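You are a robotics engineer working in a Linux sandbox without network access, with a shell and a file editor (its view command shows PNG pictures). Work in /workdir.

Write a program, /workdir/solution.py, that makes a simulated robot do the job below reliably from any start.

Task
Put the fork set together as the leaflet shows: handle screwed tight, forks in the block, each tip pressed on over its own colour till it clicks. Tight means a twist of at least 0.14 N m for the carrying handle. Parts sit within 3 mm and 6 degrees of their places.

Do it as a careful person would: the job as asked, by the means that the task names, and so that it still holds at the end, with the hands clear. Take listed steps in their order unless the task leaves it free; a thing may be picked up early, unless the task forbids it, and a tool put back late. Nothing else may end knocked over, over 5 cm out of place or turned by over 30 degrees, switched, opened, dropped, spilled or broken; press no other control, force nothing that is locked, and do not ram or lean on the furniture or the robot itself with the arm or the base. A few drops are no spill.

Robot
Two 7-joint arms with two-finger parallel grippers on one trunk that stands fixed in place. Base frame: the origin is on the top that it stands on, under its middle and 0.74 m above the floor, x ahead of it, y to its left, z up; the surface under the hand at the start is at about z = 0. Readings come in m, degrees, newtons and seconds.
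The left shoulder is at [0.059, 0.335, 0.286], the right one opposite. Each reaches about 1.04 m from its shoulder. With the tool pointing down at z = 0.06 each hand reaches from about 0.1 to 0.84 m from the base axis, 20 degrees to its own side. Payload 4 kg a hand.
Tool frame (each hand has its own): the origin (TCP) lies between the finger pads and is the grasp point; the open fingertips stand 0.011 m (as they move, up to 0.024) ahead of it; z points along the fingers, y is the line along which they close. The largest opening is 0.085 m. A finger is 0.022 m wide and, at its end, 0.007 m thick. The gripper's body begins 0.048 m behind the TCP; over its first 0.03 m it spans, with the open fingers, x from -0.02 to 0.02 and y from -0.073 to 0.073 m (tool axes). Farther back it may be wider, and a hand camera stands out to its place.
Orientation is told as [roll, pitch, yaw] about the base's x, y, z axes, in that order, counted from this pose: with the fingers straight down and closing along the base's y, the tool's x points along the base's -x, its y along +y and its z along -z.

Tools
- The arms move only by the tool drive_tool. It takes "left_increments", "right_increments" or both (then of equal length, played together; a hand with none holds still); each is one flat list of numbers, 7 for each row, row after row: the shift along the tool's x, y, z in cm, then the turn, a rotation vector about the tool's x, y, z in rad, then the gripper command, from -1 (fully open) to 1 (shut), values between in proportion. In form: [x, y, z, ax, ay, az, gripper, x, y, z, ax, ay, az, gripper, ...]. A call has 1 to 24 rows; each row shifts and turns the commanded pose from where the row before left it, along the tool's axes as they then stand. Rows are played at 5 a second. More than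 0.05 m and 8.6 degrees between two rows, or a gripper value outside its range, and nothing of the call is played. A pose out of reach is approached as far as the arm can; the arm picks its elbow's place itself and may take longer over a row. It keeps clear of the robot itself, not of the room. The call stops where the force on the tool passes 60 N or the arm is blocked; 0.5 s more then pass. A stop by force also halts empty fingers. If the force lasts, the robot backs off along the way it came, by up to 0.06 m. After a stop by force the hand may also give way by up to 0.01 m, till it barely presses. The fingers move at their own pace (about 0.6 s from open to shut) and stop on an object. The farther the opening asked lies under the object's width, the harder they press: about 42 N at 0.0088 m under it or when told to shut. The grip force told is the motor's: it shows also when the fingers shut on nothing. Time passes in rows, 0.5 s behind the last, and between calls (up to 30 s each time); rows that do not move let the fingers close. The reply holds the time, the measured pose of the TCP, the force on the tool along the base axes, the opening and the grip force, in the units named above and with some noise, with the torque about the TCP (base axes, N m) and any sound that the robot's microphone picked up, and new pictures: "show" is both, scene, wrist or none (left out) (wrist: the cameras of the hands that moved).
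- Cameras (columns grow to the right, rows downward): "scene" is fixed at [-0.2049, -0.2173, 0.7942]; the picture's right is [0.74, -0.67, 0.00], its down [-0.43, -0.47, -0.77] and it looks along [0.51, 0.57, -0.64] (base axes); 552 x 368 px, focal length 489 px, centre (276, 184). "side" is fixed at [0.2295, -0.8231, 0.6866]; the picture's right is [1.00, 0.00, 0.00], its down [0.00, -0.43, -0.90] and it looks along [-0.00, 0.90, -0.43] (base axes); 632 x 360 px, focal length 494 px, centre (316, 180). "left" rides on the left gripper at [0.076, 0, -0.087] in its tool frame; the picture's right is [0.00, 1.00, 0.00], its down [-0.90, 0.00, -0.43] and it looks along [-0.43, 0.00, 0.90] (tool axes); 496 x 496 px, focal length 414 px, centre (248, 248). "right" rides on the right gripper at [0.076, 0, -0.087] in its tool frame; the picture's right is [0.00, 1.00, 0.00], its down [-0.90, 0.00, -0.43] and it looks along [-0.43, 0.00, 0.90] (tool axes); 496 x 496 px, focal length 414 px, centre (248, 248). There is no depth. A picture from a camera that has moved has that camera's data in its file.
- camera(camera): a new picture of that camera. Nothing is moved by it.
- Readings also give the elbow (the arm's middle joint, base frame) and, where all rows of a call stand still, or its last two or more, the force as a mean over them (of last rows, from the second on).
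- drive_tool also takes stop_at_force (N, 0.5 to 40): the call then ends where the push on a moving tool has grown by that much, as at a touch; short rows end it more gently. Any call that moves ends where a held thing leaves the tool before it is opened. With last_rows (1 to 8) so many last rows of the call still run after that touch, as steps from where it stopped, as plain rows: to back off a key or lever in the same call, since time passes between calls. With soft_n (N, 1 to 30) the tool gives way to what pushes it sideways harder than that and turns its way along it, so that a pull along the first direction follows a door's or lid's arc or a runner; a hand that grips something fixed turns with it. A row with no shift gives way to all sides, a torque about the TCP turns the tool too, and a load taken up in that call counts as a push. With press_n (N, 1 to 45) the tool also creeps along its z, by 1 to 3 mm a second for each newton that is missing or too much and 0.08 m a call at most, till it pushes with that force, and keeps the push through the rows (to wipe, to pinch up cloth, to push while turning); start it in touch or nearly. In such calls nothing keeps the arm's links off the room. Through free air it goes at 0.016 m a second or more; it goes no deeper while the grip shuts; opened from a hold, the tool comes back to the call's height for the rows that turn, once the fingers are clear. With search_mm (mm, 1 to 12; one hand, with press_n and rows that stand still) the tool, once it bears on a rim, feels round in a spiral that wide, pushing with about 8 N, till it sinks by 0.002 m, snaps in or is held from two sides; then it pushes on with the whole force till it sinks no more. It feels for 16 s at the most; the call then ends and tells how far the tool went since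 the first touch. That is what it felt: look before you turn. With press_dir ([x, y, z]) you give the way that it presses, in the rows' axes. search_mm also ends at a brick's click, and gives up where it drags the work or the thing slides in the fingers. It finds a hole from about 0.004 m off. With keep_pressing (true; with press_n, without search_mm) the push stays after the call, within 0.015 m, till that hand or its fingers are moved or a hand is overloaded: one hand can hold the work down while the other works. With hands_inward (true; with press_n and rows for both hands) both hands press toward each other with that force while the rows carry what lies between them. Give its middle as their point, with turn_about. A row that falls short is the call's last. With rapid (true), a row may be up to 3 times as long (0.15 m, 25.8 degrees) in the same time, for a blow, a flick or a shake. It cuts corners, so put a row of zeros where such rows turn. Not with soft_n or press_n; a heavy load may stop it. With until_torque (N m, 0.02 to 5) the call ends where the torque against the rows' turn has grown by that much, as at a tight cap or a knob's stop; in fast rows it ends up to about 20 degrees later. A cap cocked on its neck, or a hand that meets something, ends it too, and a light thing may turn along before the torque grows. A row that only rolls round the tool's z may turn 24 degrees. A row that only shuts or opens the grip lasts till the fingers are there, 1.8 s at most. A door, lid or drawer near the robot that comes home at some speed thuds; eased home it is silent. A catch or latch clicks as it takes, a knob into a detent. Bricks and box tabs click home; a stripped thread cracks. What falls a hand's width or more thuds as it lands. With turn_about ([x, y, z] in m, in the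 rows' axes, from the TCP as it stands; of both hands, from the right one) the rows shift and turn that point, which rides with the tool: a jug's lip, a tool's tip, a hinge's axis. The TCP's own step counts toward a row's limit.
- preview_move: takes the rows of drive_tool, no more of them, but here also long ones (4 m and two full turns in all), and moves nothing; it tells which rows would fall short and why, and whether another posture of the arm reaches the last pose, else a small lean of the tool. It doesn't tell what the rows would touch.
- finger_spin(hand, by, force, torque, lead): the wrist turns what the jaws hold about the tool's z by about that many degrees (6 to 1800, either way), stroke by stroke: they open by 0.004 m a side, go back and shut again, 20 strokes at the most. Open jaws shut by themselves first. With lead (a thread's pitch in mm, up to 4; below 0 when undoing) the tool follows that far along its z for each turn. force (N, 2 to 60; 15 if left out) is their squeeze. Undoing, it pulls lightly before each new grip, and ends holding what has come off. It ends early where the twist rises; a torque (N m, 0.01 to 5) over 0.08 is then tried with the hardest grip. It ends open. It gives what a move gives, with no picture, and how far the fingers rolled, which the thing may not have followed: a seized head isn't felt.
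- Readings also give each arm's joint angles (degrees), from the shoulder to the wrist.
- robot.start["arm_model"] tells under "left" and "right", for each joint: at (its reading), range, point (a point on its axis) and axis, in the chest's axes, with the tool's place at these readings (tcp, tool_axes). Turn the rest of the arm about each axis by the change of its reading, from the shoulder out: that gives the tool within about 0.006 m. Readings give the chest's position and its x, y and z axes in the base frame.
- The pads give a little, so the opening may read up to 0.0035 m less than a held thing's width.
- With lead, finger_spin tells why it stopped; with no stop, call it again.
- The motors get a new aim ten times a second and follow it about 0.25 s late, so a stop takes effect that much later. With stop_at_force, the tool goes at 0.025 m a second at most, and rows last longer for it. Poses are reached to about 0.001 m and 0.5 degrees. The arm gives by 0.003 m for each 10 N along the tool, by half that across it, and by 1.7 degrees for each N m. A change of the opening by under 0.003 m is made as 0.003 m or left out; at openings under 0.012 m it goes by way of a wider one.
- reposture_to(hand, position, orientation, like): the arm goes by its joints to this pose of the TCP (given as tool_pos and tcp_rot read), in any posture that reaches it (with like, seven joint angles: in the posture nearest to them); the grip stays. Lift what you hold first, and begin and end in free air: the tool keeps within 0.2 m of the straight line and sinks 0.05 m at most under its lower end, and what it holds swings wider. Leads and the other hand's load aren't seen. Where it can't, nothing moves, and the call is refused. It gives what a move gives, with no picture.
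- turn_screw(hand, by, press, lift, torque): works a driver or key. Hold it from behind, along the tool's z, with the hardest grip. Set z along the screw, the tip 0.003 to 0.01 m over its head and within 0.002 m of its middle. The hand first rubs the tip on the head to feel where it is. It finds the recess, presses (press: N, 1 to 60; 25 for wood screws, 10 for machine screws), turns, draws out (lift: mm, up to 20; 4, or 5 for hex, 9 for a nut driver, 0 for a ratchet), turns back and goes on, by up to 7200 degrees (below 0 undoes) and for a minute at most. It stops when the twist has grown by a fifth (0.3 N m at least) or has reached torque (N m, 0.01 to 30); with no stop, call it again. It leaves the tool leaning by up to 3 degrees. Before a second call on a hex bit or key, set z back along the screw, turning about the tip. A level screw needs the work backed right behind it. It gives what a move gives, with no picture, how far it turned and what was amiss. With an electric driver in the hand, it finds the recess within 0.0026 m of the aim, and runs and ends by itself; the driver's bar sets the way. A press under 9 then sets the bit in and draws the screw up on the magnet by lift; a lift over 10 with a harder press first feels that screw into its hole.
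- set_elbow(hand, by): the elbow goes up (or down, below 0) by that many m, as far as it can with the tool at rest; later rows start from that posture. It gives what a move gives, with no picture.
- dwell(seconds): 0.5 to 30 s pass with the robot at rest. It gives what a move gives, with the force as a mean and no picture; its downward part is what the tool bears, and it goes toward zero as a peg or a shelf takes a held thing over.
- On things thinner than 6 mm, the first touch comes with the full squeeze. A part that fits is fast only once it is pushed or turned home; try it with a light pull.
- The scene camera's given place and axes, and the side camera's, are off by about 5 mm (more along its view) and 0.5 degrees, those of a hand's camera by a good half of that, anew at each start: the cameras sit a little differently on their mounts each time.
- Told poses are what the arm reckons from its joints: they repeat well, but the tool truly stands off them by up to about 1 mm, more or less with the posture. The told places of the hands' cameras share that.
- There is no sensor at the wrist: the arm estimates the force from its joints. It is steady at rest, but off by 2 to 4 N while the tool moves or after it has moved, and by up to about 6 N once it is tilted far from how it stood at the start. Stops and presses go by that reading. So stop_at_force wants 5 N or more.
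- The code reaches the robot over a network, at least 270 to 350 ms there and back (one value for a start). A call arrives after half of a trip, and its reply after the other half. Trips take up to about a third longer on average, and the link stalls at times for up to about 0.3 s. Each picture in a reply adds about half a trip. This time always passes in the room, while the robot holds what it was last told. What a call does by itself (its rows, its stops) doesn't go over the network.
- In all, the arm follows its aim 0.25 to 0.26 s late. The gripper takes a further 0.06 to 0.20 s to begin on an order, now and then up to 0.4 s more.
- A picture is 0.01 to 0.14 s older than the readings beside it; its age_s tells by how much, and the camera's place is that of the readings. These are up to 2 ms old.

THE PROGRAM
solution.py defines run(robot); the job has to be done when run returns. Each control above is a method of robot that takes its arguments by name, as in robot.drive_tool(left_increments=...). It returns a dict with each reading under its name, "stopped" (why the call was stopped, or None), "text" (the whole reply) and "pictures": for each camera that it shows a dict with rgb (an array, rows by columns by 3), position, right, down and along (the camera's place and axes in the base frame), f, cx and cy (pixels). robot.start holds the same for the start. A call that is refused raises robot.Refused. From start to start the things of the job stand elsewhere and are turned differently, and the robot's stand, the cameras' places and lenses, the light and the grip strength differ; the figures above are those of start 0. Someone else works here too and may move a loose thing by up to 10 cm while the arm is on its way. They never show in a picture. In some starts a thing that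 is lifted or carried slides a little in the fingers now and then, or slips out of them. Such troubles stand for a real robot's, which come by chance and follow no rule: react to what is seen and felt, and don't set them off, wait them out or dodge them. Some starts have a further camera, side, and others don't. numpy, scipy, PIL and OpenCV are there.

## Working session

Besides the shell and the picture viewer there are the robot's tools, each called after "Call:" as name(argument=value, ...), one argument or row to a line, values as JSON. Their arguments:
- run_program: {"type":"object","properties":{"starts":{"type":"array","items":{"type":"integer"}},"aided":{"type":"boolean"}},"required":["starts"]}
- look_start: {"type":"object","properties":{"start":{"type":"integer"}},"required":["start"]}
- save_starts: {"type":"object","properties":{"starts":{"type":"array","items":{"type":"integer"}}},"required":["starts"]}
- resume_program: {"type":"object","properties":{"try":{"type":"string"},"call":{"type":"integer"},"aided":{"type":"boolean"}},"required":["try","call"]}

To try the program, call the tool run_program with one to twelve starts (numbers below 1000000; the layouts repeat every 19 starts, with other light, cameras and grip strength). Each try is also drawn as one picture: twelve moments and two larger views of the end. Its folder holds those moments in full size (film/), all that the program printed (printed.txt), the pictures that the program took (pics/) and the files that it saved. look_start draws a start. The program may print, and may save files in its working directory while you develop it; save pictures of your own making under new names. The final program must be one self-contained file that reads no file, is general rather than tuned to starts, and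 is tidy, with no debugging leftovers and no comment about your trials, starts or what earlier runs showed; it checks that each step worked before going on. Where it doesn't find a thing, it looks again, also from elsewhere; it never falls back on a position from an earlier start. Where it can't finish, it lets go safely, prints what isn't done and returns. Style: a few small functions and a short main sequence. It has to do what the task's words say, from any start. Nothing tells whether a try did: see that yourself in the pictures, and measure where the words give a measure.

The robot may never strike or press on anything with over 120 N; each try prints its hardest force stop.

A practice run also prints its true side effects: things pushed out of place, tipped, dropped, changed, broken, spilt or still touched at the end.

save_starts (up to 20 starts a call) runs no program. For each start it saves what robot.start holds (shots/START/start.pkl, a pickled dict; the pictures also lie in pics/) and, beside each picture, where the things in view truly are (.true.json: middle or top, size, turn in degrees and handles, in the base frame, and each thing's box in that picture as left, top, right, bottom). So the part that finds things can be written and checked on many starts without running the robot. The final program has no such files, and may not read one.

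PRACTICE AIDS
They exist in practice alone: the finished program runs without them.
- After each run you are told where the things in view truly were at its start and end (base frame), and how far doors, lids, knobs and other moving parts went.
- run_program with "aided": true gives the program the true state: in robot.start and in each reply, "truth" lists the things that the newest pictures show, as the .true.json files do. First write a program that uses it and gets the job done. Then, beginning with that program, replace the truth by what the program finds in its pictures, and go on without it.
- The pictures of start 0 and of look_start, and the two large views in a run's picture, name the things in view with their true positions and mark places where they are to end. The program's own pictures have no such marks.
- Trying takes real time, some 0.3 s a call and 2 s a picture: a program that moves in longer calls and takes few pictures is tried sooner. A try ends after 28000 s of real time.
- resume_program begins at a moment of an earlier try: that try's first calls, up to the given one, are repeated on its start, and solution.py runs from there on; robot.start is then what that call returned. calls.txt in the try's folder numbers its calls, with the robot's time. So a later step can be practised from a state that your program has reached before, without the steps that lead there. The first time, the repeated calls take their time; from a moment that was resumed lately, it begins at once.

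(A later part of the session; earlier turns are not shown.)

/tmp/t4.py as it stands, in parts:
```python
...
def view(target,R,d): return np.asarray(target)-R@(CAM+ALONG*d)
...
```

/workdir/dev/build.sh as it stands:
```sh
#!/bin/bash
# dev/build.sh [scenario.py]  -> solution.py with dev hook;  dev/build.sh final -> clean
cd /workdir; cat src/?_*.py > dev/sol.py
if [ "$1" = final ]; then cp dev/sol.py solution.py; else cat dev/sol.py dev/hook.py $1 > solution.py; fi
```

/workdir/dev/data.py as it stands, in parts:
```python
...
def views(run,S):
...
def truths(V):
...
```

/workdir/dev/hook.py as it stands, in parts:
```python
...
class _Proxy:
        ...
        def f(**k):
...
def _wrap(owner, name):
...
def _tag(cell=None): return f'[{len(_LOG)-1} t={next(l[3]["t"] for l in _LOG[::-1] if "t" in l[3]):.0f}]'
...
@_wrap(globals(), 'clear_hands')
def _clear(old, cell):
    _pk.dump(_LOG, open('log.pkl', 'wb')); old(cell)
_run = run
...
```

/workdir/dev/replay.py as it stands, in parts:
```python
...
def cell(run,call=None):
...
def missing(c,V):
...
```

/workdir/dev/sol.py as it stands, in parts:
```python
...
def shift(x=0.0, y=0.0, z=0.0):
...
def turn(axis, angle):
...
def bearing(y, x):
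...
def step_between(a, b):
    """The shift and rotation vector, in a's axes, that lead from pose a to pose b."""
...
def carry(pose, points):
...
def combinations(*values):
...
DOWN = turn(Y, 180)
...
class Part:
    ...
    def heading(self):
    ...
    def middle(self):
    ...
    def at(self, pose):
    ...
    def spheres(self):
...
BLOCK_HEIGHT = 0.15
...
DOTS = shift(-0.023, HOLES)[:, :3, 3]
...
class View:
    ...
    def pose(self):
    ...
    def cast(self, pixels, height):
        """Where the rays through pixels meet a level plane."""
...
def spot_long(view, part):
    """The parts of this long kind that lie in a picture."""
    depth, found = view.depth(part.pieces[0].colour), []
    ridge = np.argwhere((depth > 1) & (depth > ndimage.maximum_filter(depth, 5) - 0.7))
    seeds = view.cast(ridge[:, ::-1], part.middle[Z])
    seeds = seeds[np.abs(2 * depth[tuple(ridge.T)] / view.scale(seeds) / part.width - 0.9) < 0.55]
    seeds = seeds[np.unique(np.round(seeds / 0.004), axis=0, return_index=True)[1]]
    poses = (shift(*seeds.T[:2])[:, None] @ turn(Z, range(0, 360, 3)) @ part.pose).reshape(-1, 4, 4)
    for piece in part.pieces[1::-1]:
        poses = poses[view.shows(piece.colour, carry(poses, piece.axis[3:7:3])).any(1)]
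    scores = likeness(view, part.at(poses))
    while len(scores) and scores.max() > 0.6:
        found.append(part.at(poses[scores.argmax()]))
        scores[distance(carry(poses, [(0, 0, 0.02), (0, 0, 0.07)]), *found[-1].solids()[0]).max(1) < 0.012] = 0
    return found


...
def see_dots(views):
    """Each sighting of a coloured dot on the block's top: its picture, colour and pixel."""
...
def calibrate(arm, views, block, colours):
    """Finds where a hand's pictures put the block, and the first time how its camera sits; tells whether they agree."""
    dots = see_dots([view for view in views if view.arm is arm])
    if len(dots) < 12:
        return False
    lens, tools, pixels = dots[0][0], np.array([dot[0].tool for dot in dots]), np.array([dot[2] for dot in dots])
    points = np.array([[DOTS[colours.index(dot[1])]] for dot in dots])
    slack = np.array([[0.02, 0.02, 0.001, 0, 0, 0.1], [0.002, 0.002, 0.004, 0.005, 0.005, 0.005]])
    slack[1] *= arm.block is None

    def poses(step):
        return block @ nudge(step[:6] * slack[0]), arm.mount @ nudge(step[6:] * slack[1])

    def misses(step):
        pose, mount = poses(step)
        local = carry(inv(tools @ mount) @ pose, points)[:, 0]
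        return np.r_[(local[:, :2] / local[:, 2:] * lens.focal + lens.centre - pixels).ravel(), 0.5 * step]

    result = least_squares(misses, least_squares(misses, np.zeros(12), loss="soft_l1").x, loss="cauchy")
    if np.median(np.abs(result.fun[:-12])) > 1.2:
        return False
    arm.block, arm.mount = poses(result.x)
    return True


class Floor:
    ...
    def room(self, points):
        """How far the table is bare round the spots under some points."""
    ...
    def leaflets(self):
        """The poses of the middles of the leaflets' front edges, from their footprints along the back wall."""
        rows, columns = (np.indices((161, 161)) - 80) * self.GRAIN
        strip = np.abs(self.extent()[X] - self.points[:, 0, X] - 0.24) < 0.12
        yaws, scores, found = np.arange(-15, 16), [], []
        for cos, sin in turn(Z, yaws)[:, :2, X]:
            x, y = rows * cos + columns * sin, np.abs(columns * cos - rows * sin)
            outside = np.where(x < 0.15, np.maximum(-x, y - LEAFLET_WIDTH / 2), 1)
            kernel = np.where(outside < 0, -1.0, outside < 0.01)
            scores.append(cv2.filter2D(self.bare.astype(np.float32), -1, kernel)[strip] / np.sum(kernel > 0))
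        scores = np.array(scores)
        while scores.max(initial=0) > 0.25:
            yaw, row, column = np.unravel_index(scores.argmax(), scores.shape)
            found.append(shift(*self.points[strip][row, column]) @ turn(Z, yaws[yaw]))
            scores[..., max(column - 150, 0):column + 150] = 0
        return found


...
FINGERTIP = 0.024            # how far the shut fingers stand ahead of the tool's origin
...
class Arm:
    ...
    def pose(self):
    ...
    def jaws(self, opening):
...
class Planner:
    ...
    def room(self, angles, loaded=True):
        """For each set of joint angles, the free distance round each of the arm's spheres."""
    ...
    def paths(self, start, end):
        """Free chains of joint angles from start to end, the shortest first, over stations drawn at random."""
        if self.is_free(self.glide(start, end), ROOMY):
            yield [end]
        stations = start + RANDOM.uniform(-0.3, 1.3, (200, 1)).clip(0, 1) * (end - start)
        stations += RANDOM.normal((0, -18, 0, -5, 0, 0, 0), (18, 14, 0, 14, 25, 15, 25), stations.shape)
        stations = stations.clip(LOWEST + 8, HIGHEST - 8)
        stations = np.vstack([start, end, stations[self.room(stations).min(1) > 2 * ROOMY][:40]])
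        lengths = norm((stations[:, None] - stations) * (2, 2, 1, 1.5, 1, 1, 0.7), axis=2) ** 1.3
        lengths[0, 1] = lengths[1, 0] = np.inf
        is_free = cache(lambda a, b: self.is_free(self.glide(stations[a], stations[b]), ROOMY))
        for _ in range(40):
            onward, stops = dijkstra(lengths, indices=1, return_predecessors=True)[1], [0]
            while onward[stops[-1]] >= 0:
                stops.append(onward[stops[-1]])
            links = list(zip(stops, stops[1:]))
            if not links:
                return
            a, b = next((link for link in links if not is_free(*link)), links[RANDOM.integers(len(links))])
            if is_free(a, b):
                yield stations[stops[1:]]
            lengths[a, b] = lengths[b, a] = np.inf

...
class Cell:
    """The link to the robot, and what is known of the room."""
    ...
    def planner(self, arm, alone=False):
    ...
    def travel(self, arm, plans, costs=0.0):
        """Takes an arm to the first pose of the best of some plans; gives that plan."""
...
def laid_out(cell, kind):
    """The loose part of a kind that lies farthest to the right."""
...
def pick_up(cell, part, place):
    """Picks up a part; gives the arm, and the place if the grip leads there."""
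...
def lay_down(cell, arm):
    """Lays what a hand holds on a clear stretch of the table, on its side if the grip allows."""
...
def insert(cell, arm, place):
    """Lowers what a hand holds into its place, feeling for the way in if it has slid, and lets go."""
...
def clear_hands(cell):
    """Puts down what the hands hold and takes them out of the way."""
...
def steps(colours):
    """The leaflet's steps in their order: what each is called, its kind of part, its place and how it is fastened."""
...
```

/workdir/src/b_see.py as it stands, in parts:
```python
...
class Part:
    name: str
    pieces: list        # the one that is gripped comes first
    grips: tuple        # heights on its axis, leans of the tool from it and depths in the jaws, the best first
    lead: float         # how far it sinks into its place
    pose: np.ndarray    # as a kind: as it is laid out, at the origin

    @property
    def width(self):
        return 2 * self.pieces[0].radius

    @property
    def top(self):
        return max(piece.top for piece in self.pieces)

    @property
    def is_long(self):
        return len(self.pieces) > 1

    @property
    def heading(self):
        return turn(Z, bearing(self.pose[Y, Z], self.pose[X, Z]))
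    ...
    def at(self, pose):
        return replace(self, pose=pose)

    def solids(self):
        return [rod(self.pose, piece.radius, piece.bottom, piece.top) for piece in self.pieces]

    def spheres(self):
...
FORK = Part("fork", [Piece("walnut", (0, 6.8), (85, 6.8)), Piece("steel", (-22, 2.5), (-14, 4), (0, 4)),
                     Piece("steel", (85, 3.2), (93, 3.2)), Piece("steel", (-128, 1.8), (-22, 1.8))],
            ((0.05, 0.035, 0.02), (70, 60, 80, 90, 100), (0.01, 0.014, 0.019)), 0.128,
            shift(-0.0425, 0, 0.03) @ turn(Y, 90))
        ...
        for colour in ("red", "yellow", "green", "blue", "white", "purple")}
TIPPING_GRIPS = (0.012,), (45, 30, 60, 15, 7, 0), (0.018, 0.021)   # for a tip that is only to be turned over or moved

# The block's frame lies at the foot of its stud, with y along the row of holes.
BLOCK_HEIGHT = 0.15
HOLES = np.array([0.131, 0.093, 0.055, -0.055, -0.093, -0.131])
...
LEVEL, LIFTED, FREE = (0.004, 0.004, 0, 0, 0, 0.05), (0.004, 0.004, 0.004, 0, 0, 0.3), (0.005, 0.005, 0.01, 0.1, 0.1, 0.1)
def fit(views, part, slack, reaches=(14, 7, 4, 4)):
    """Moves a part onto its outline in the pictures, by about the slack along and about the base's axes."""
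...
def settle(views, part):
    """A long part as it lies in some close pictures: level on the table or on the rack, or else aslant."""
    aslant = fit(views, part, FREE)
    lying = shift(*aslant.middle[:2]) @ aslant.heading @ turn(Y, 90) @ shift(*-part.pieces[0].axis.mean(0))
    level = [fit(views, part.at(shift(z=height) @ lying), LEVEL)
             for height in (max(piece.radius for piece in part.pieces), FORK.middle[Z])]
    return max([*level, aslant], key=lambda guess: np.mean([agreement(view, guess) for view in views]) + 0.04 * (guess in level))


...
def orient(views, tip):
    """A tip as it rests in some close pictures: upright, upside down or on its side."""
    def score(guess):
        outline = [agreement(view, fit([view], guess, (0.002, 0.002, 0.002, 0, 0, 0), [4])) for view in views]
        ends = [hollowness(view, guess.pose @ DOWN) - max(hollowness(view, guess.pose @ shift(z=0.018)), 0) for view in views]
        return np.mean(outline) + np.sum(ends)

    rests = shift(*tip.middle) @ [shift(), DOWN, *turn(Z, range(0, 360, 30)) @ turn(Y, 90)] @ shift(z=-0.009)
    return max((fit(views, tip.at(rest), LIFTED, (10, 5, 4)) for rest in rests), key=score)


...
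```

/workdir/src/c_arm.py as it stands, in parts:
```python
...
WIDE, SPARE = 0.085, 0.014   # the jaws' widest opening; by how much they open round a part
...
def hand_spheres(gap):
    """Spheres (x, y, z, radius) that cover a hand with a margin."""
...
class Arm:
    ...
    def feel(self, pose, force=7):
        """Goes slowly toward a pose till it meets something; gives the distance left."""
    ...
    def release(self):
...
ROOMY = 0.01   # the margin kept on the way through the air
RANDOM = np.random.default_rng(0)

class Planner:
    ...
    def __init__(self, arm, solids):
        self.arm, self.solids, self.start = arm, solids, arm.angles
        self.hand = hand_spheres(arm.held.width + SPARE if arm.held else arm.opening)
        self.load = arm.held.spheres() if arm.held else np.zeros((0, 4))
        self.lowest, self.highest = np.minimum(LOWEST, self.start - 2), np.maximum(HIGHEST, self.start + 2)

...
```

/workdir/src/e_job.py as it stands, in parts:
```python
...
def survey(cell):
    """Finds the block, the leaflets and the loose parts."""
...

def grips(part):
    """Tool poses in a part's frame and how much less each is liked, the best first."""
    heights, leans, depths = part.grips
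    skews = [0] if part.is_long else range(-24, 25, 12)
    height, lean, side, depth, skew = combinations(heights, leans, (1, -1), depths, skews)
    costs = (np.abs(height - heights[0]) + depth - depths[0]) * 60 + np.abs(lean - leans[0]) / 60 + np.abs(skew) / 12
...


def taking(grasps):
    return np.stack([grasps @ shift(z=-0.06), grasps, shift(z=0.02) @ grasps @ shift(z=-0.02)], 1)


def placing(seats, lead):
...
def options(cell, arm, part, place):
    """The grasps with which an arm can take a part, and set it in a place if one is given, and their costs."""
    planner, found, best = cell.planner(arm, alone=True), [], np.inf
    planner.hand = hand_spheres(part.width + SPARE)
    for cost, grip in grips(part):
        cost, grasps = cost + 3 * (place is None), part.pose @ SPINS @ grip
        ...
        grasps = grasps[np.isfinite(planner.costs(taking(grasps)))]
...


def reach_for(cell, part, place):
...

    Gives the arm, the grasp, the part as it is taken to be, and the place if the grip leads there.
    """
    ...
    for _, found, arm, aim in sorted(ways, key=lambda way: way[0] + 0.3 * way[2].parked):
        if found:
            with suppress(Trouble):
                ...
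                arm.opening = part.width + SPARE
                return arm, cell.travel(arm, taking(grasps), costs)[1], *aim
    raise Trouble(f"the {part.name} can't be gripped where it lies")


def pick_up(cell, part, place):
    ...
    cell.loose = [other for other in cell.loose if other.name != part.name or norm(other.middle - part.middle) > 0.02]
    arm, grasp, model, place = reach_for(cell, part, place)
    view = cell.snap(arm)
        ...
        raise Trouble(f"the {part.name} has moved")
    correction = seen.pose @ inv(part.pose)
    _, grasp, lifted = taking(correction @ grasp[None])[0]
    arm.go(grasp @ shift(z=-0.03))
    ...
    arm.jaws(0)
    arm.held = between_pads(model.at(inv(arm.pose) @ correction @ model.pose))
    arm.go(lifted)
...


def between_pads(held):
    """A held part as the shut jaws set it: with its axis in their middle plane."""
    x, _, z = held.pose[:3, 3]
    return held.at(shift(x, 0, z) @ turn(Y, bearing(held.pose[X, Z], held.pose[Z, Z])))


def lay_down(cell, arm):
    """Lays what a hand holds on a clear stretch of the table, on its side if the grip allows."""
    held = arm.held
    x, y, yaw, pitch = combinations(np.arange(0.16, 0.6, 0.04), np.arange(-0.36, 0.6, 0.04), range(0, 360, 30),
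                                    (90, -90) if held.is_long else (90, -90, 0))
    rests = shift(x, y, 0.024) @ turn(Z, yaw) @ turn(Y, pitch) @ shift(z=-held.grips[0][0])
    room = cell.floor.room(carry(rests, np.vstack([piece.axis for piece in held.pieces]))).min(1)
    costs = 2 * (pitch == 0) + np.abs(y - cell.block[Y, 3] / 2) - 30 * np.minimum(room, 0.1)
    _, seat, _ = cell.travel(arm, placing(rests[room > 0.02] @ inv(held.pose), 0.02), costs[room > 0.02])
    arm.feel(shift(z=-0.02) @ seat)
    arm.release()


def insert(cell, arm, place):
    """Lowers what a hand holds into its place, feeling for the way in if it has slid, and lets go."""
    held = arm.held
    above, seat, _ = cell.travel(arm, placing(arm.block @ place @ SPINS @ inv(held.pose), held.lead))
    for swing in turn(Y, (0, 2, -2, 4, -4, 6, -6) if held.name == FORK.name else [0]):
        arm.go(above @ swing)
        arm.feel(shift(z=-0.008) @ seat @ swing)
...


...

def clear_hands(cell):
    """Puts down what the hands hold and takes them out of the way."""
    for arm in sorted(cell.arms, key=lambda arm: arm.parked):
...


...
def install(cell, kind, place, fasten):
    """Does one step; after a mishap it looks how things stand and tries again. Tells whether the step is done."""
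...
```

```bash
cd /workdir; python - <<'E'
p='src/b_see.py'; s=open(p).read()
a='''    dots = see_dots([view for view in views if view.arm is arm])
    if len(dots) < 12:
        return False
    lens, tools, pixels = dots[0][0], np.array([dot[0].tool for dot in dots]), np.array([dot[2] for dot in dots])
    points = np.array([[DOTS[colours.index(dot[1])]] for dot in dots])
'''
assert a in s
s=s.replace(a,'''    views, places = [view for view in views if view.arm is arm], dict(zip(colours, DOTS[:, None]))
    dots = [(view.tool, places[colour], pixel) for view, colour, pixel in see_dots(views)
            if norm(view.cast(pixel, BLOCK_HEIGHT) - carry(block, places[colour])) < 0.014]
    if len(dots) < 12:
        return False
    lens, (tools, points, pixels) = views[0], map(np.array, zip(*dots))
''')
s=s.replace('least_squares(misses, least_squares(misses, np.zeros(12), loss="soft_l1").x, loss="cauchy")','least_squares(misses, np.zeros(12), loss="soft_l1")')
open(p,'w').write(s)
E
dev/build.sh; cat > dev/t_survey.py <<'E'
import sys; sys.path[:0]=['/workdir/dev']
from replay import *
import cv2
for run in sys.argv[1:]:
    c,V,L=cell(run); T=data.truths([v for v in V if 'survey' in v.stack]); b=next(t for t in T if t['name']=='fork block')['centre']; B=S.shift(b[0]+.006,b[1],.15)
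    H=S.shift(0,S.HOLES)[:,:3,3]; e=[(S.carry(a.block,H)-S.carry(B,H))*1e3 for a in c.arms]
    l=next(t for t in T if t['name']=='leaflet' and t['centre'][1]>b[1]); F=S.shift(*l['centre'][:2])@S.turn(2,l['yaw']+90)@S.shift(-.0965)
    fs=c.floor.leaflets(); d=min((S.step_between(F,f) for f in fs),key=S.norm); m,x=missing(c,V)
    print(f'{run:14}','hole err',[round(float(S.norm(k[:,:2],axis=1).max()),1) for k in e],'z',[round(float(k[0,2]),1) for k in e],'leaf',len(fs),(d[[0,1,5]]*(1e3,1e3,57.3)).round(),np.round(getattr(c.floor,'dbg',0),2),'edge',((c.edges-b[:2])*1e3).round(),[t['name'] for t in m],[p.name for p in x])
E
sed -i 's/^            yaw, row, column = np.unravel_index(scores.argmax(), scores.shape)/&; self.dbg=[*(self.dbg if found else []),scores.max()]/; s/^        return found$/        self.dbg.append(scores.max()); return found/' dev/sol.py
export OMP_NUM_THREADS=1; ls runs/01[89]*/log.pkl | cut -d/ -f2 | xargs -P2 -n5 python dev/t_survey.py | sort
```

```text
018_start0     hole err [0.4, 0.9] z [1.3, -0.1] leaf 2 [-0.  0.  0.] [0.75 0.74 0.11] edge [330. 495.] [] []
018_start12    hole err [0.5, 0.4] z [-0.2, 0.2] leaf 2 [-1. -0.  0.] [0.77 0.5  0.22] edge [325. 527.] [] []
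018_start14    hole err [0.4, 0.6] z [0.0, -0.4] leaf 2 [-0. -1.  1.] [0.78 0.58 0.08] edge [342. 296.] [] []
018_start2     hole err [0.5, 1.1] z [-0.4, -0.8] leaf 2 [ 0. -2.  1.] [0.76 0.71 0.22] edge [333. 495.] [] []
018_start3     hole err [0.2, 0.1] z [0.2, -0.1] leaf 2 [ 2. -2.  1.] [0.74 0.45 0.22] edge [322. 514.] [] []
018_start6     hole err [1.3, 0.4] z [-0.2, -0.1] leaf 2 [-2. -1.  0.] [0.74 0.61 0.1 ] edge [325. 495.] [] []
018_start7     hole err [0.6, 0.3] z [-0.9, 0.2] leaf 2 [1. 1. 0.] [0.79 0.74 0.17] edge [331. 499.] [] []
018_start9     hole err [2.3, 1.0] z [0.7, 0.2] leaf 2 [5. 1. 0.] [0.79 0.7  0.14] edge [325. 497.] [] []
019_start14    hole err [0.4, 0.4] z [0.4, -0.0] leaf 2 [-0. -1.  1.] [0.77 0.77 0.09] edge [342. 506.] [] []
019_start16    hole err [0.3, 0.3] z [-0.3, -0.1] leaf 2 [-1. -1.  0.] [0.81 0.49 0.09] edge [335. 517.] [] []
019_start18    hole err [0.9, 0.5] z [0.9, 0.6] leaf 2 [-0. -1.  0.] [0.93 0.77 0.22] edge [332. 497.] [] []
019_start20    hole err [0.2, 0.5] z [-0.3, -0.0] leaf 2 [-0. -3.  0.] [0.78 0.72 0.11] edge [330. 498.] [] []
019_start23    hole err [0.4, 0.5] z [-0.4, -0.1] leaf 2 [ 0. -1.  0.] [0.92 0.69 0.21] edge [328. 499.] [] []
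019_start24    hole err [1.1, 0.7] z [1.3, -0.5] leaf 2 [-1. -1.  0.] [0.9  0.71 0.22] edge [331. 528.] [] []
019_start27    hole err [0.3, 0.4] z [-0.2, 0.2] leaf 2 [0. 0. 0.] [0.8  0.75 0.23] edge [328. 496.] [] []
019_start29    hole err [1.3, 0.4] z [-0.4, 0.6] leaf 2 [ 1. -1.  0.] [0.76 0.5  0.09] edge [334. 500.] [] []
019_start30    hole err [0.5, 0.5] z [-0.7, 0.3] leaf 2 [ 0. -0.  1.] [0.79 0.77 0.09] edge [336. 500.] [] []
019_start32    hole err [1.1, 1.0] z [-0.6, 0.7] leaf 2 [-0.  3. -1.] [0.87 0.54 0.23] edge [331. 500.] [] []
019_start34    hole err [0.8, 1.1] z [0.6, 0.0] leaf 2 [2. 1. 0.] [0.78 0.7  0.2 ] edge [328. 496.] [] []
019_start36    hole err [0.8, 0.6] z [0.5, 0.5] leaf 2 [0. 1. 0.] [0.81 0.53 0.21] edge [328. 501.] [] []
```

```bash
cd /workdir; sed -i 's/scores.max(initial=0) > 0.25/scores.max(initial=0) > 0.32/' src/b_see.py; sed -i 's/        for _ in range(40):/        for _ in range(100):/' src/c_arm.py; dev/build.sh; cat > dev/t_regrip.py <<'E'
# fallen parts at random poses: how many grips till they are in place (kinematic stand-in)
import sys,time; sys.path[:0]=['/workdir/dev']
from replay import *
from sol import shift,turn,X,Y,Z,DOWN
def trial(c,rng,k,how):
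    st=list(S.steps(c.colours)); _,kind,place,_=st[k]; c.fitted=[s[1].at(s[2]) for s in st[:k]]; c.loose=list(c.all)
    for s in st[:k+1]: c.loose.remove(S.laid_out(c,s[1]))
    c.robot.width={h:kind.width for h in c.robot.width}; rad=max(p.radius for p in kind.pieces); mid=kind.pieces[0].axis.mean(0)
    while True:
        x,y=c.block[:2,3]+rng.uniform((-.28,-.3),(.25,.35)); part=kind.at(shift(x,y,rad if how==90 else .009)@turn(Z,rng.uniform(0,360))@turn(Y,how)@shift(*-mid)); sp=part.spheres()
        if (c.floor.room(sp)>sp[:,3]).all(): break
    out=f'{k:2} {kind.name[-4:]}{how} ({x-c.block[0,3]:.2f},{y-c.block[1,3]:.2f},{S.bearing(part.pose[1,2],part.pose[0,2]):.0f})'
    for n in range(5):
        try:
            arm,pl=S.pick_up(c,part,place); real=S.inv(shift(z=-.02)@arm.pose@shift(z=.02))@part.pose
            out+=f' {arm.name[0]}{S.bearing(arm.held.pose[0,2],-arm.held.pose[2,2]):.0f}'
            if pl is not None:
                try: S.insert(c,arm,place); S.clear_hands(c); return n,out
                except S.Trouble as e: out+='!NOWAY'
            S.lay_down(c,arm); p=part.at(arm.pose@shift(z=.05)@real); up=p.pose[2,2]; how=90 if abs(up)<.7 else 0 if up>0 else 180
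            part=kind.at(shift(*p.middle[:2],rad if how==90 else .009)@p.heading@turn(Y,how)@shift(*-mid)); out+=f'>({part.middle[0]:.2f},{part.middle[1]:.2f},{how})'; S.clear_hands(c)
        except S.Trouble as e: out+=' '+str(e); break
    for a in c.arms: a.held=None
    S.clear_hands(c); return 9,out
run=sys.argv[1]; c,V,L=cell(run); c.all=list(c.loose); del V
S.Cell.snap=lambda s,a:None; S.fit=lambda v,p,*a:p; S.likeness=S.agreement=lambda *a:1
rng=np.random.default_rng(int(run.split('start')[1])+int(sys.argv[2])); res=[]; t0=time.time()
for k,how in [(0,90),*[(int(k),90) for k in rng.integers(1,7,3)],*[(int(k),h) for k,h in zip(rng.integers(7,13,4),(90,90,180,180))]]:
    n,out=trial(c,rng,k,how); res.append(n)
    if n>1 or '!' in out: print(run,out,flush=True)
print(run,res,f'{time.time()-t0:.0f}s')
E
export OMP_NUM_THREADS=1; for r in 019_start14 019_start16 019_start18 019_start24 019_start27 019_start23; do echo $r 0; done | xargs -P2 -n2 python dev/t_regrip.py 2>&1 | sort -s -k1,1
```

```text
019_start14  1 fork90 (-0.26,-0.20,-46) the fork can't be gripped where it lies
019_start14  5 fork90 (0.12,0.34,-87) the fork can't be gripped where it lies
019_start14 [0, 9, 9, 0, 1, 0, 1, 1] 26s
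019_start16 11  tip90 (0.08,0.08,28) r-45>(0.52,-0.16,90) r-45>(0.52,-0.16,90) r-45>(0.52,-0.16,90) r-45>(0.52,-0.16,90) r-45>(0.52,-0.16,90)
019_start16  7  tip180 (0.11,0.14,-71) l-30>(0.52,-0.28,90) r-30>(0.56,-0.20,90) r-45>(0.52,-0.16,90) r-45>(0.52,-0.16,90) r-45>(0.52,-0.16,90)
019_start16 10  tip180 (-0.20,0.33,-48) r-45>(0.52,-0.16,90) r-45>(0.52,-0.16,0) r-0
019_start16 [0, 0, 1, 0, 1, 9, 9, 2] 49s
019_start18  3 fork90 (0.19,-0.04,-46) r-90>(0.52,-0.03,90) l90>(0.52,-0.03,90) l90>(0.52,-0.03,90) l90>(0.52,-0.03,90) l90>(0.52,-0.03,90)
019_start18  2 fork90 (-0.11,0.11,-54) the fork can't be gripped where it lies
019_start18 11  tip90 (-0.22,-0.19,-98) l-45>(0.52,0.12,90) l30>(0.52,0.08,90) l-15>(0.48,0.08,90) r-75
019_start18  8  tip180 (-0.07,0.16,-108) l-0>(0.52,0.12,180) l30>(0.52,0.08,180) l30>(0.52,0.12,180) l30>(0.52,0.08,180) l30>(0.52,0.08,180)
019_start18  9  tip180 (-0.17,-0.15,19) r-15>(0.48,0.12,180) l-15>(0.44,0.04,180) l-30>(0.52,-0.08,90) l-45>(0.52,0.12,90) r90
019_start18 [0, 0, 9, 9, 3, 1, 9, 4] 48s
019_start23 [0, 0, 0, 0, 0, 1, 1, 1] 26s
019_start24  9  tip90 (-0.17,-0.21,-65) l-45>(0.56,-0.20,180) r-45>(0.56,-0.12,90) l-75
019_start24 [0, 0, 0, 0, 2, 0, 1, 1] 28s
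019_start27  1 fork90 (-0.07,-0.18,-50) the fork can't be gripped where it lies
019_start27  8  tip90 (-0.26,-0.08,-83) r-45>(0.56,0.16,90) l-45>(0.56,0.16,90) l-30>(0.56,0.12,90) l-45>(0.56,0.16,90) l-30>(0.56,0.12,90)
019_start27 [0, 9, 0, 0, 9, 0, 1, 1] 34s
```

```bash
cd /workdir; python - <<'E'
def rep(a,b):
    global s
    assert s.count(a)>=1,a
    s=s.replace(a,b)
def span(a,b): return s[s.index(a):s.index(b)]
p='src/b_see.py'; s=open(p).read()
rep('''    @property
    def top(self):
        return max(piece.top''','''    @property
    def radius(self):
        return max(piece.radius for piece in self.pieces)

    @property
    def top(self):
        return max(piece.top''')
rep('''        return replace(self, pose=pose)
''','''        return replace(self, pose=pose)

    def centred(self, pose):
        return self.at(pose @ shift(*-self.pieces[0].axis.mean(0)))
''')
rep(span("    lying = shift(*aslant.middle[:2])","    return max([*level"),'''    level = [fit(views, part.centred(shift(*aslant.middle[:2], height) @ aslant.heading @ turn(Y, 90)), LEVEL)
             for height in (part.radius, FORK.middle[Z])]
''')
rep(" @ turn(Y, 90)] @ shift(z=-0.009)\n    return max((fit(views, tip.at(rest)"," @ turn(Y, 90)]\n    return max((fit(views, tip.centred(rest)")
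rep("((0.05, 0.035, 0.02), (70, 60, 80, 90, 100), (0.01, 0.014, 0.019))","((0.05, 0.035, 0.065, 0.02), (70, 60, 80, 90, 100), (0.01, 0.014, 0.019, 0.022, 0.025))")
rep(span("TIPPING_GRIPS =","\n# The block's frame"),"")
open(p,'w').write(s)
p='src/e_job.py'; s=open(p).read()
rep(span("def grips(part):","def taking"),'''def grips(part, anyhow):
    """Tool poses in a part's frame and their costs, the best first: to set it in its place, or to move it anyhow."""
    heights, leans, depths = part.grips
    skews = [0] if part.is_long else range(-24, 25, 12)
    if anyhow:
        heights, leans = (*heights, heights[0] - 0.003), (120, *range(0, 120, 15), *range(135, 181, 15))
    height, lean, side, depth, skew = combinations(heights, leans, (1, -1), depths, skews)
    costs = (np.abs(height - heights[0]) + depth - depths[0]) * 60 + np.abs(lean - leans[0]) / 60 + np.abs(skew) / 12
    poses = shift(z=height) @ turn(X, skew) @ turn(Y, lean * side) @ DOWN @ shift(z=-depth)
    found = [(costs[k], poses[k]) for k in np.argsort(costs) if lean[k] % 180 or side[k] > 0]
    by_its_ends = 1, shift(z=heights[0]) @ turn(X, 90) @ shift(z=-depths[0])
    return found + [by_its_ends] * (anyhow and not part.is_long)


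''')
rep("    planner.hand = hand_spheres(part.width + SPARE)\n    for cost, grip in grips(part):","    planner.hand, planner.load = hand_spheres(part.width + SPARE), NO_LOAD\n    for cost, grip in grips(part, place is None):")
rep(span("    Gives the arm, the grasp, the part as it","        if found:"),'''    Gives the arm, the grasp, and the place if the grip leads there.
    """
    ways = [(*options(cell, arm, part, aim), arm, aim) for arm, aim in product(cell.arms, (place, None))]
    for _, found, arm, aim in sorted(ways, key=lambda way: way[0] + 0.3 * way[2].parked):
''')
rep("costs)[1], *aim","costs)[1], aim")
rep("    arm, grasp, model, place = reach_for","    arm, grasp, place = reach_for")
rep('''    correction = seen.pose @ inv(part.pose)
    _, grasp, lifted = taking(correction @ grasp[None])[0]''','''    _, grasp, lifted = taking(seen.pose @ inv(part.pose) @ grasp[None])[0]''')
rep("model.at(inv(arm.pose) @ correction @ model.pose)","part.at(inv(arm.pose) @ seen.pose)")
rep(span("def between_pads","def insert"),'''def between_pads(held):
    """A held part as the shut jaws set it: in their middle, and square to them."""
    x, _, z = held.middle
    by_its_ends = round(held.pose[Y, Z])
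    lean = 90 if by_its_ends else bearing(held.pose[X, Z], held.pose[Z, Z])
    return held.centred(shift(x, 0, z) @ turn(Z, 90 * by_its_ends) @ turn(Y, lean))


def lay_down(cell, arm, place):
    """Lays what a hand holds on bare table, if it can so that the next grip leads to its place."""
    held = arm.held
    x, y, yaw = RANDOM.uniform((0.1, -0.35, 0), (0.6, 0.35, 360), (2000, 3)).T
    pitch = RANDOM.choice((90, -90) if held.is_long else (0, 90, -90, 180), len(x))
    rests = held.centred(shift(x, y + cell.block[Y, 3], held.radius) @ turn(Z, yaw) @ turn(Y, pitch)).pose
    room = cell.floor.room(carry(rests, np.vstack([piece.axis for piece in held.pieces]))).min(1)
    rests, costs = rests[room > 0.025], (np.abs(pitch) / 30 - 40 * np.minimum(room, 0.05))[room > 0.025]
    plans = placing(shift(z=0.012) @ rests @ inv(held.pose), 0.02)
    best = np.argsort(costs + np.maximum(cell.planner(arm).costs(plans), 1), kind="stable")[:20]
    onward = [min(6, *(options(cell, other, held.at(rest), place)[0] for other in cell.arms)) for rest in rests[best]]
    _, seat, _ = cell.travel(arm, plans[best], costs[best] + onward)
    arm.feel(shift(z=-0.02) @ seat)
    arm.release()


''')
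rep("def clear_hands(cell):","def clear_hands(cell, place=None):")
rep("lay_down(cell, arm)\n","lay_down(cell, arm, place)\n")
rep("            clear_hands(cell)\n    return False","            clear_hands(cell, place)\n    return False")
open(p,'w').write(s)
p='src/c_arm.py'; s=open(p).read()
rep("RANDOM = np","NO_LOAD = np.zeros((0, 4))\nRANDOM = np"); rep("if arm.held else np.zeros((0, 4))","if arm.held else NO_LOAD")
open(p,'w').write(s)
p='dev/hook.py'; s=open(p).read()
rep("def _clear(old, cell):\n    _pk.dump(_LOG, open('log.pkl', 'wb')); old(cell)","def _clear(old, *a):\n    _pk.dump(_LOG, open('log.pkl', 'wb')); old(*a)")
open(p,'w').write(s)
E
sed -i 's/S.lay_down(c,arm)/S.lay_down(c,arm,place)/' dev/t_regrip.py dev/plan_test.py; dev/build.sh
export OMP_NUM_THREADS=1; for r in 019_start14 019_start16 019_start18 019_start24 019_start27 019_start23; do echo $r 0; done | xargs -P2 -n2 python dev/t_regrip.py 2>&1 | sort -s -k1,1
```

```text
019_start14  5 fork90 (0.12,0.34,-87) the fork can't be gripped where it lies
019_start14 [0, 0, 9, 0, 1, 0, 1, 1] 178s
019_start16  7  tip180 (0.11,0.14,-71) r165>(0.50,-0.12,180) r150>(0.10,0.20,90) r75
019_start16 [0, 0, 0, 0, 1, 1, 2, 1] 194s
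019_start18  9  tip180 (-0.17,-0.15,19) r150>(0.60,-0.04,90) r120>(0.50,-0.05,90) r-90
019_start18 [0, 0, 0, 1, 1, 0, 1, 2] 242s
019_start23 [0, 0, 0, 0, 0, 1, 1, 1] 86s
019_start24 [0, 0, 0, 0, 1, 0, 1, 1] 147s
019_start27 [0, 0, 0, 0, 0, 0, 1, 1] 87s
```

```bash
cd /workdir; python - <<'E'
def rep(a,b):
    global s
    assert s.count(a)>=1,a
    s=s.replace(a,b)
p='src/b_see.py'; s=open(p).read(); rep("0.019, 0.022, 0.025","0.019, 0.021, 0.025"); open(p,'w').write(s)
p='src/e_job.py'; s=open(p).read()
rep("    found = [(costs[k], poses[k]) for k in np.argsort(costs) if lean[k] % 180 or side[k] > 0]",
'''    overlap = (FINGERTIP - depth) * np.sin(np.radians(lean)) + 0.011 * np.abs(np.cos(np.radians(lean)))
    found = [(costs[k], poses[k]) for k in np.argsort(costs) if overlap[k] > 0.0029 and (lean[k] % 180 or side[k] > 0)]''')
open(p,'w').write(s)
E
cat > dev/s_drop.py <<'E'
_DROPS = {'left': 0}
@_wrap(Arm, 'run')
def _arun(old, arm, legs):
    if arm.held and _DROPS['left'] and 'insert' in [f.name for f in _tb.extract_stack()]:
        _DROPS['left'] -= 1; k = int(_DROPS['rng'].integers(1, len(legs)))
        old(arm, legs[:k]); arm.jaws(arm.held.width + 0.012 if arm.held.name != 'handle' else 0.04); arm.jaws(0)
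        print(_tag(), 'DROPPED', arm.held.name, arm.pose[:3, 3].round(2)); return False
    return old(arm, legs)
def _scenario(robot):
    _DROPS['rng'] = np.random.default_rng(int(robot.start['pictures']['scene']['rgb'].sum()))
    cell = Cell(robot); survey(cell); st = list(steps(cell.colours))
    for k in (0, 1, 4, 9, 10):
        _DROPS['left'] = 1; print('STEP', st[k][0], install(cell, *st[k][1:]))
    clear_hands(cell)
E
dev/build.sh dev/s_drop.py; python -m pyflakes dev/sol.py
```

```text
python3.13: No module named pyflakes
```

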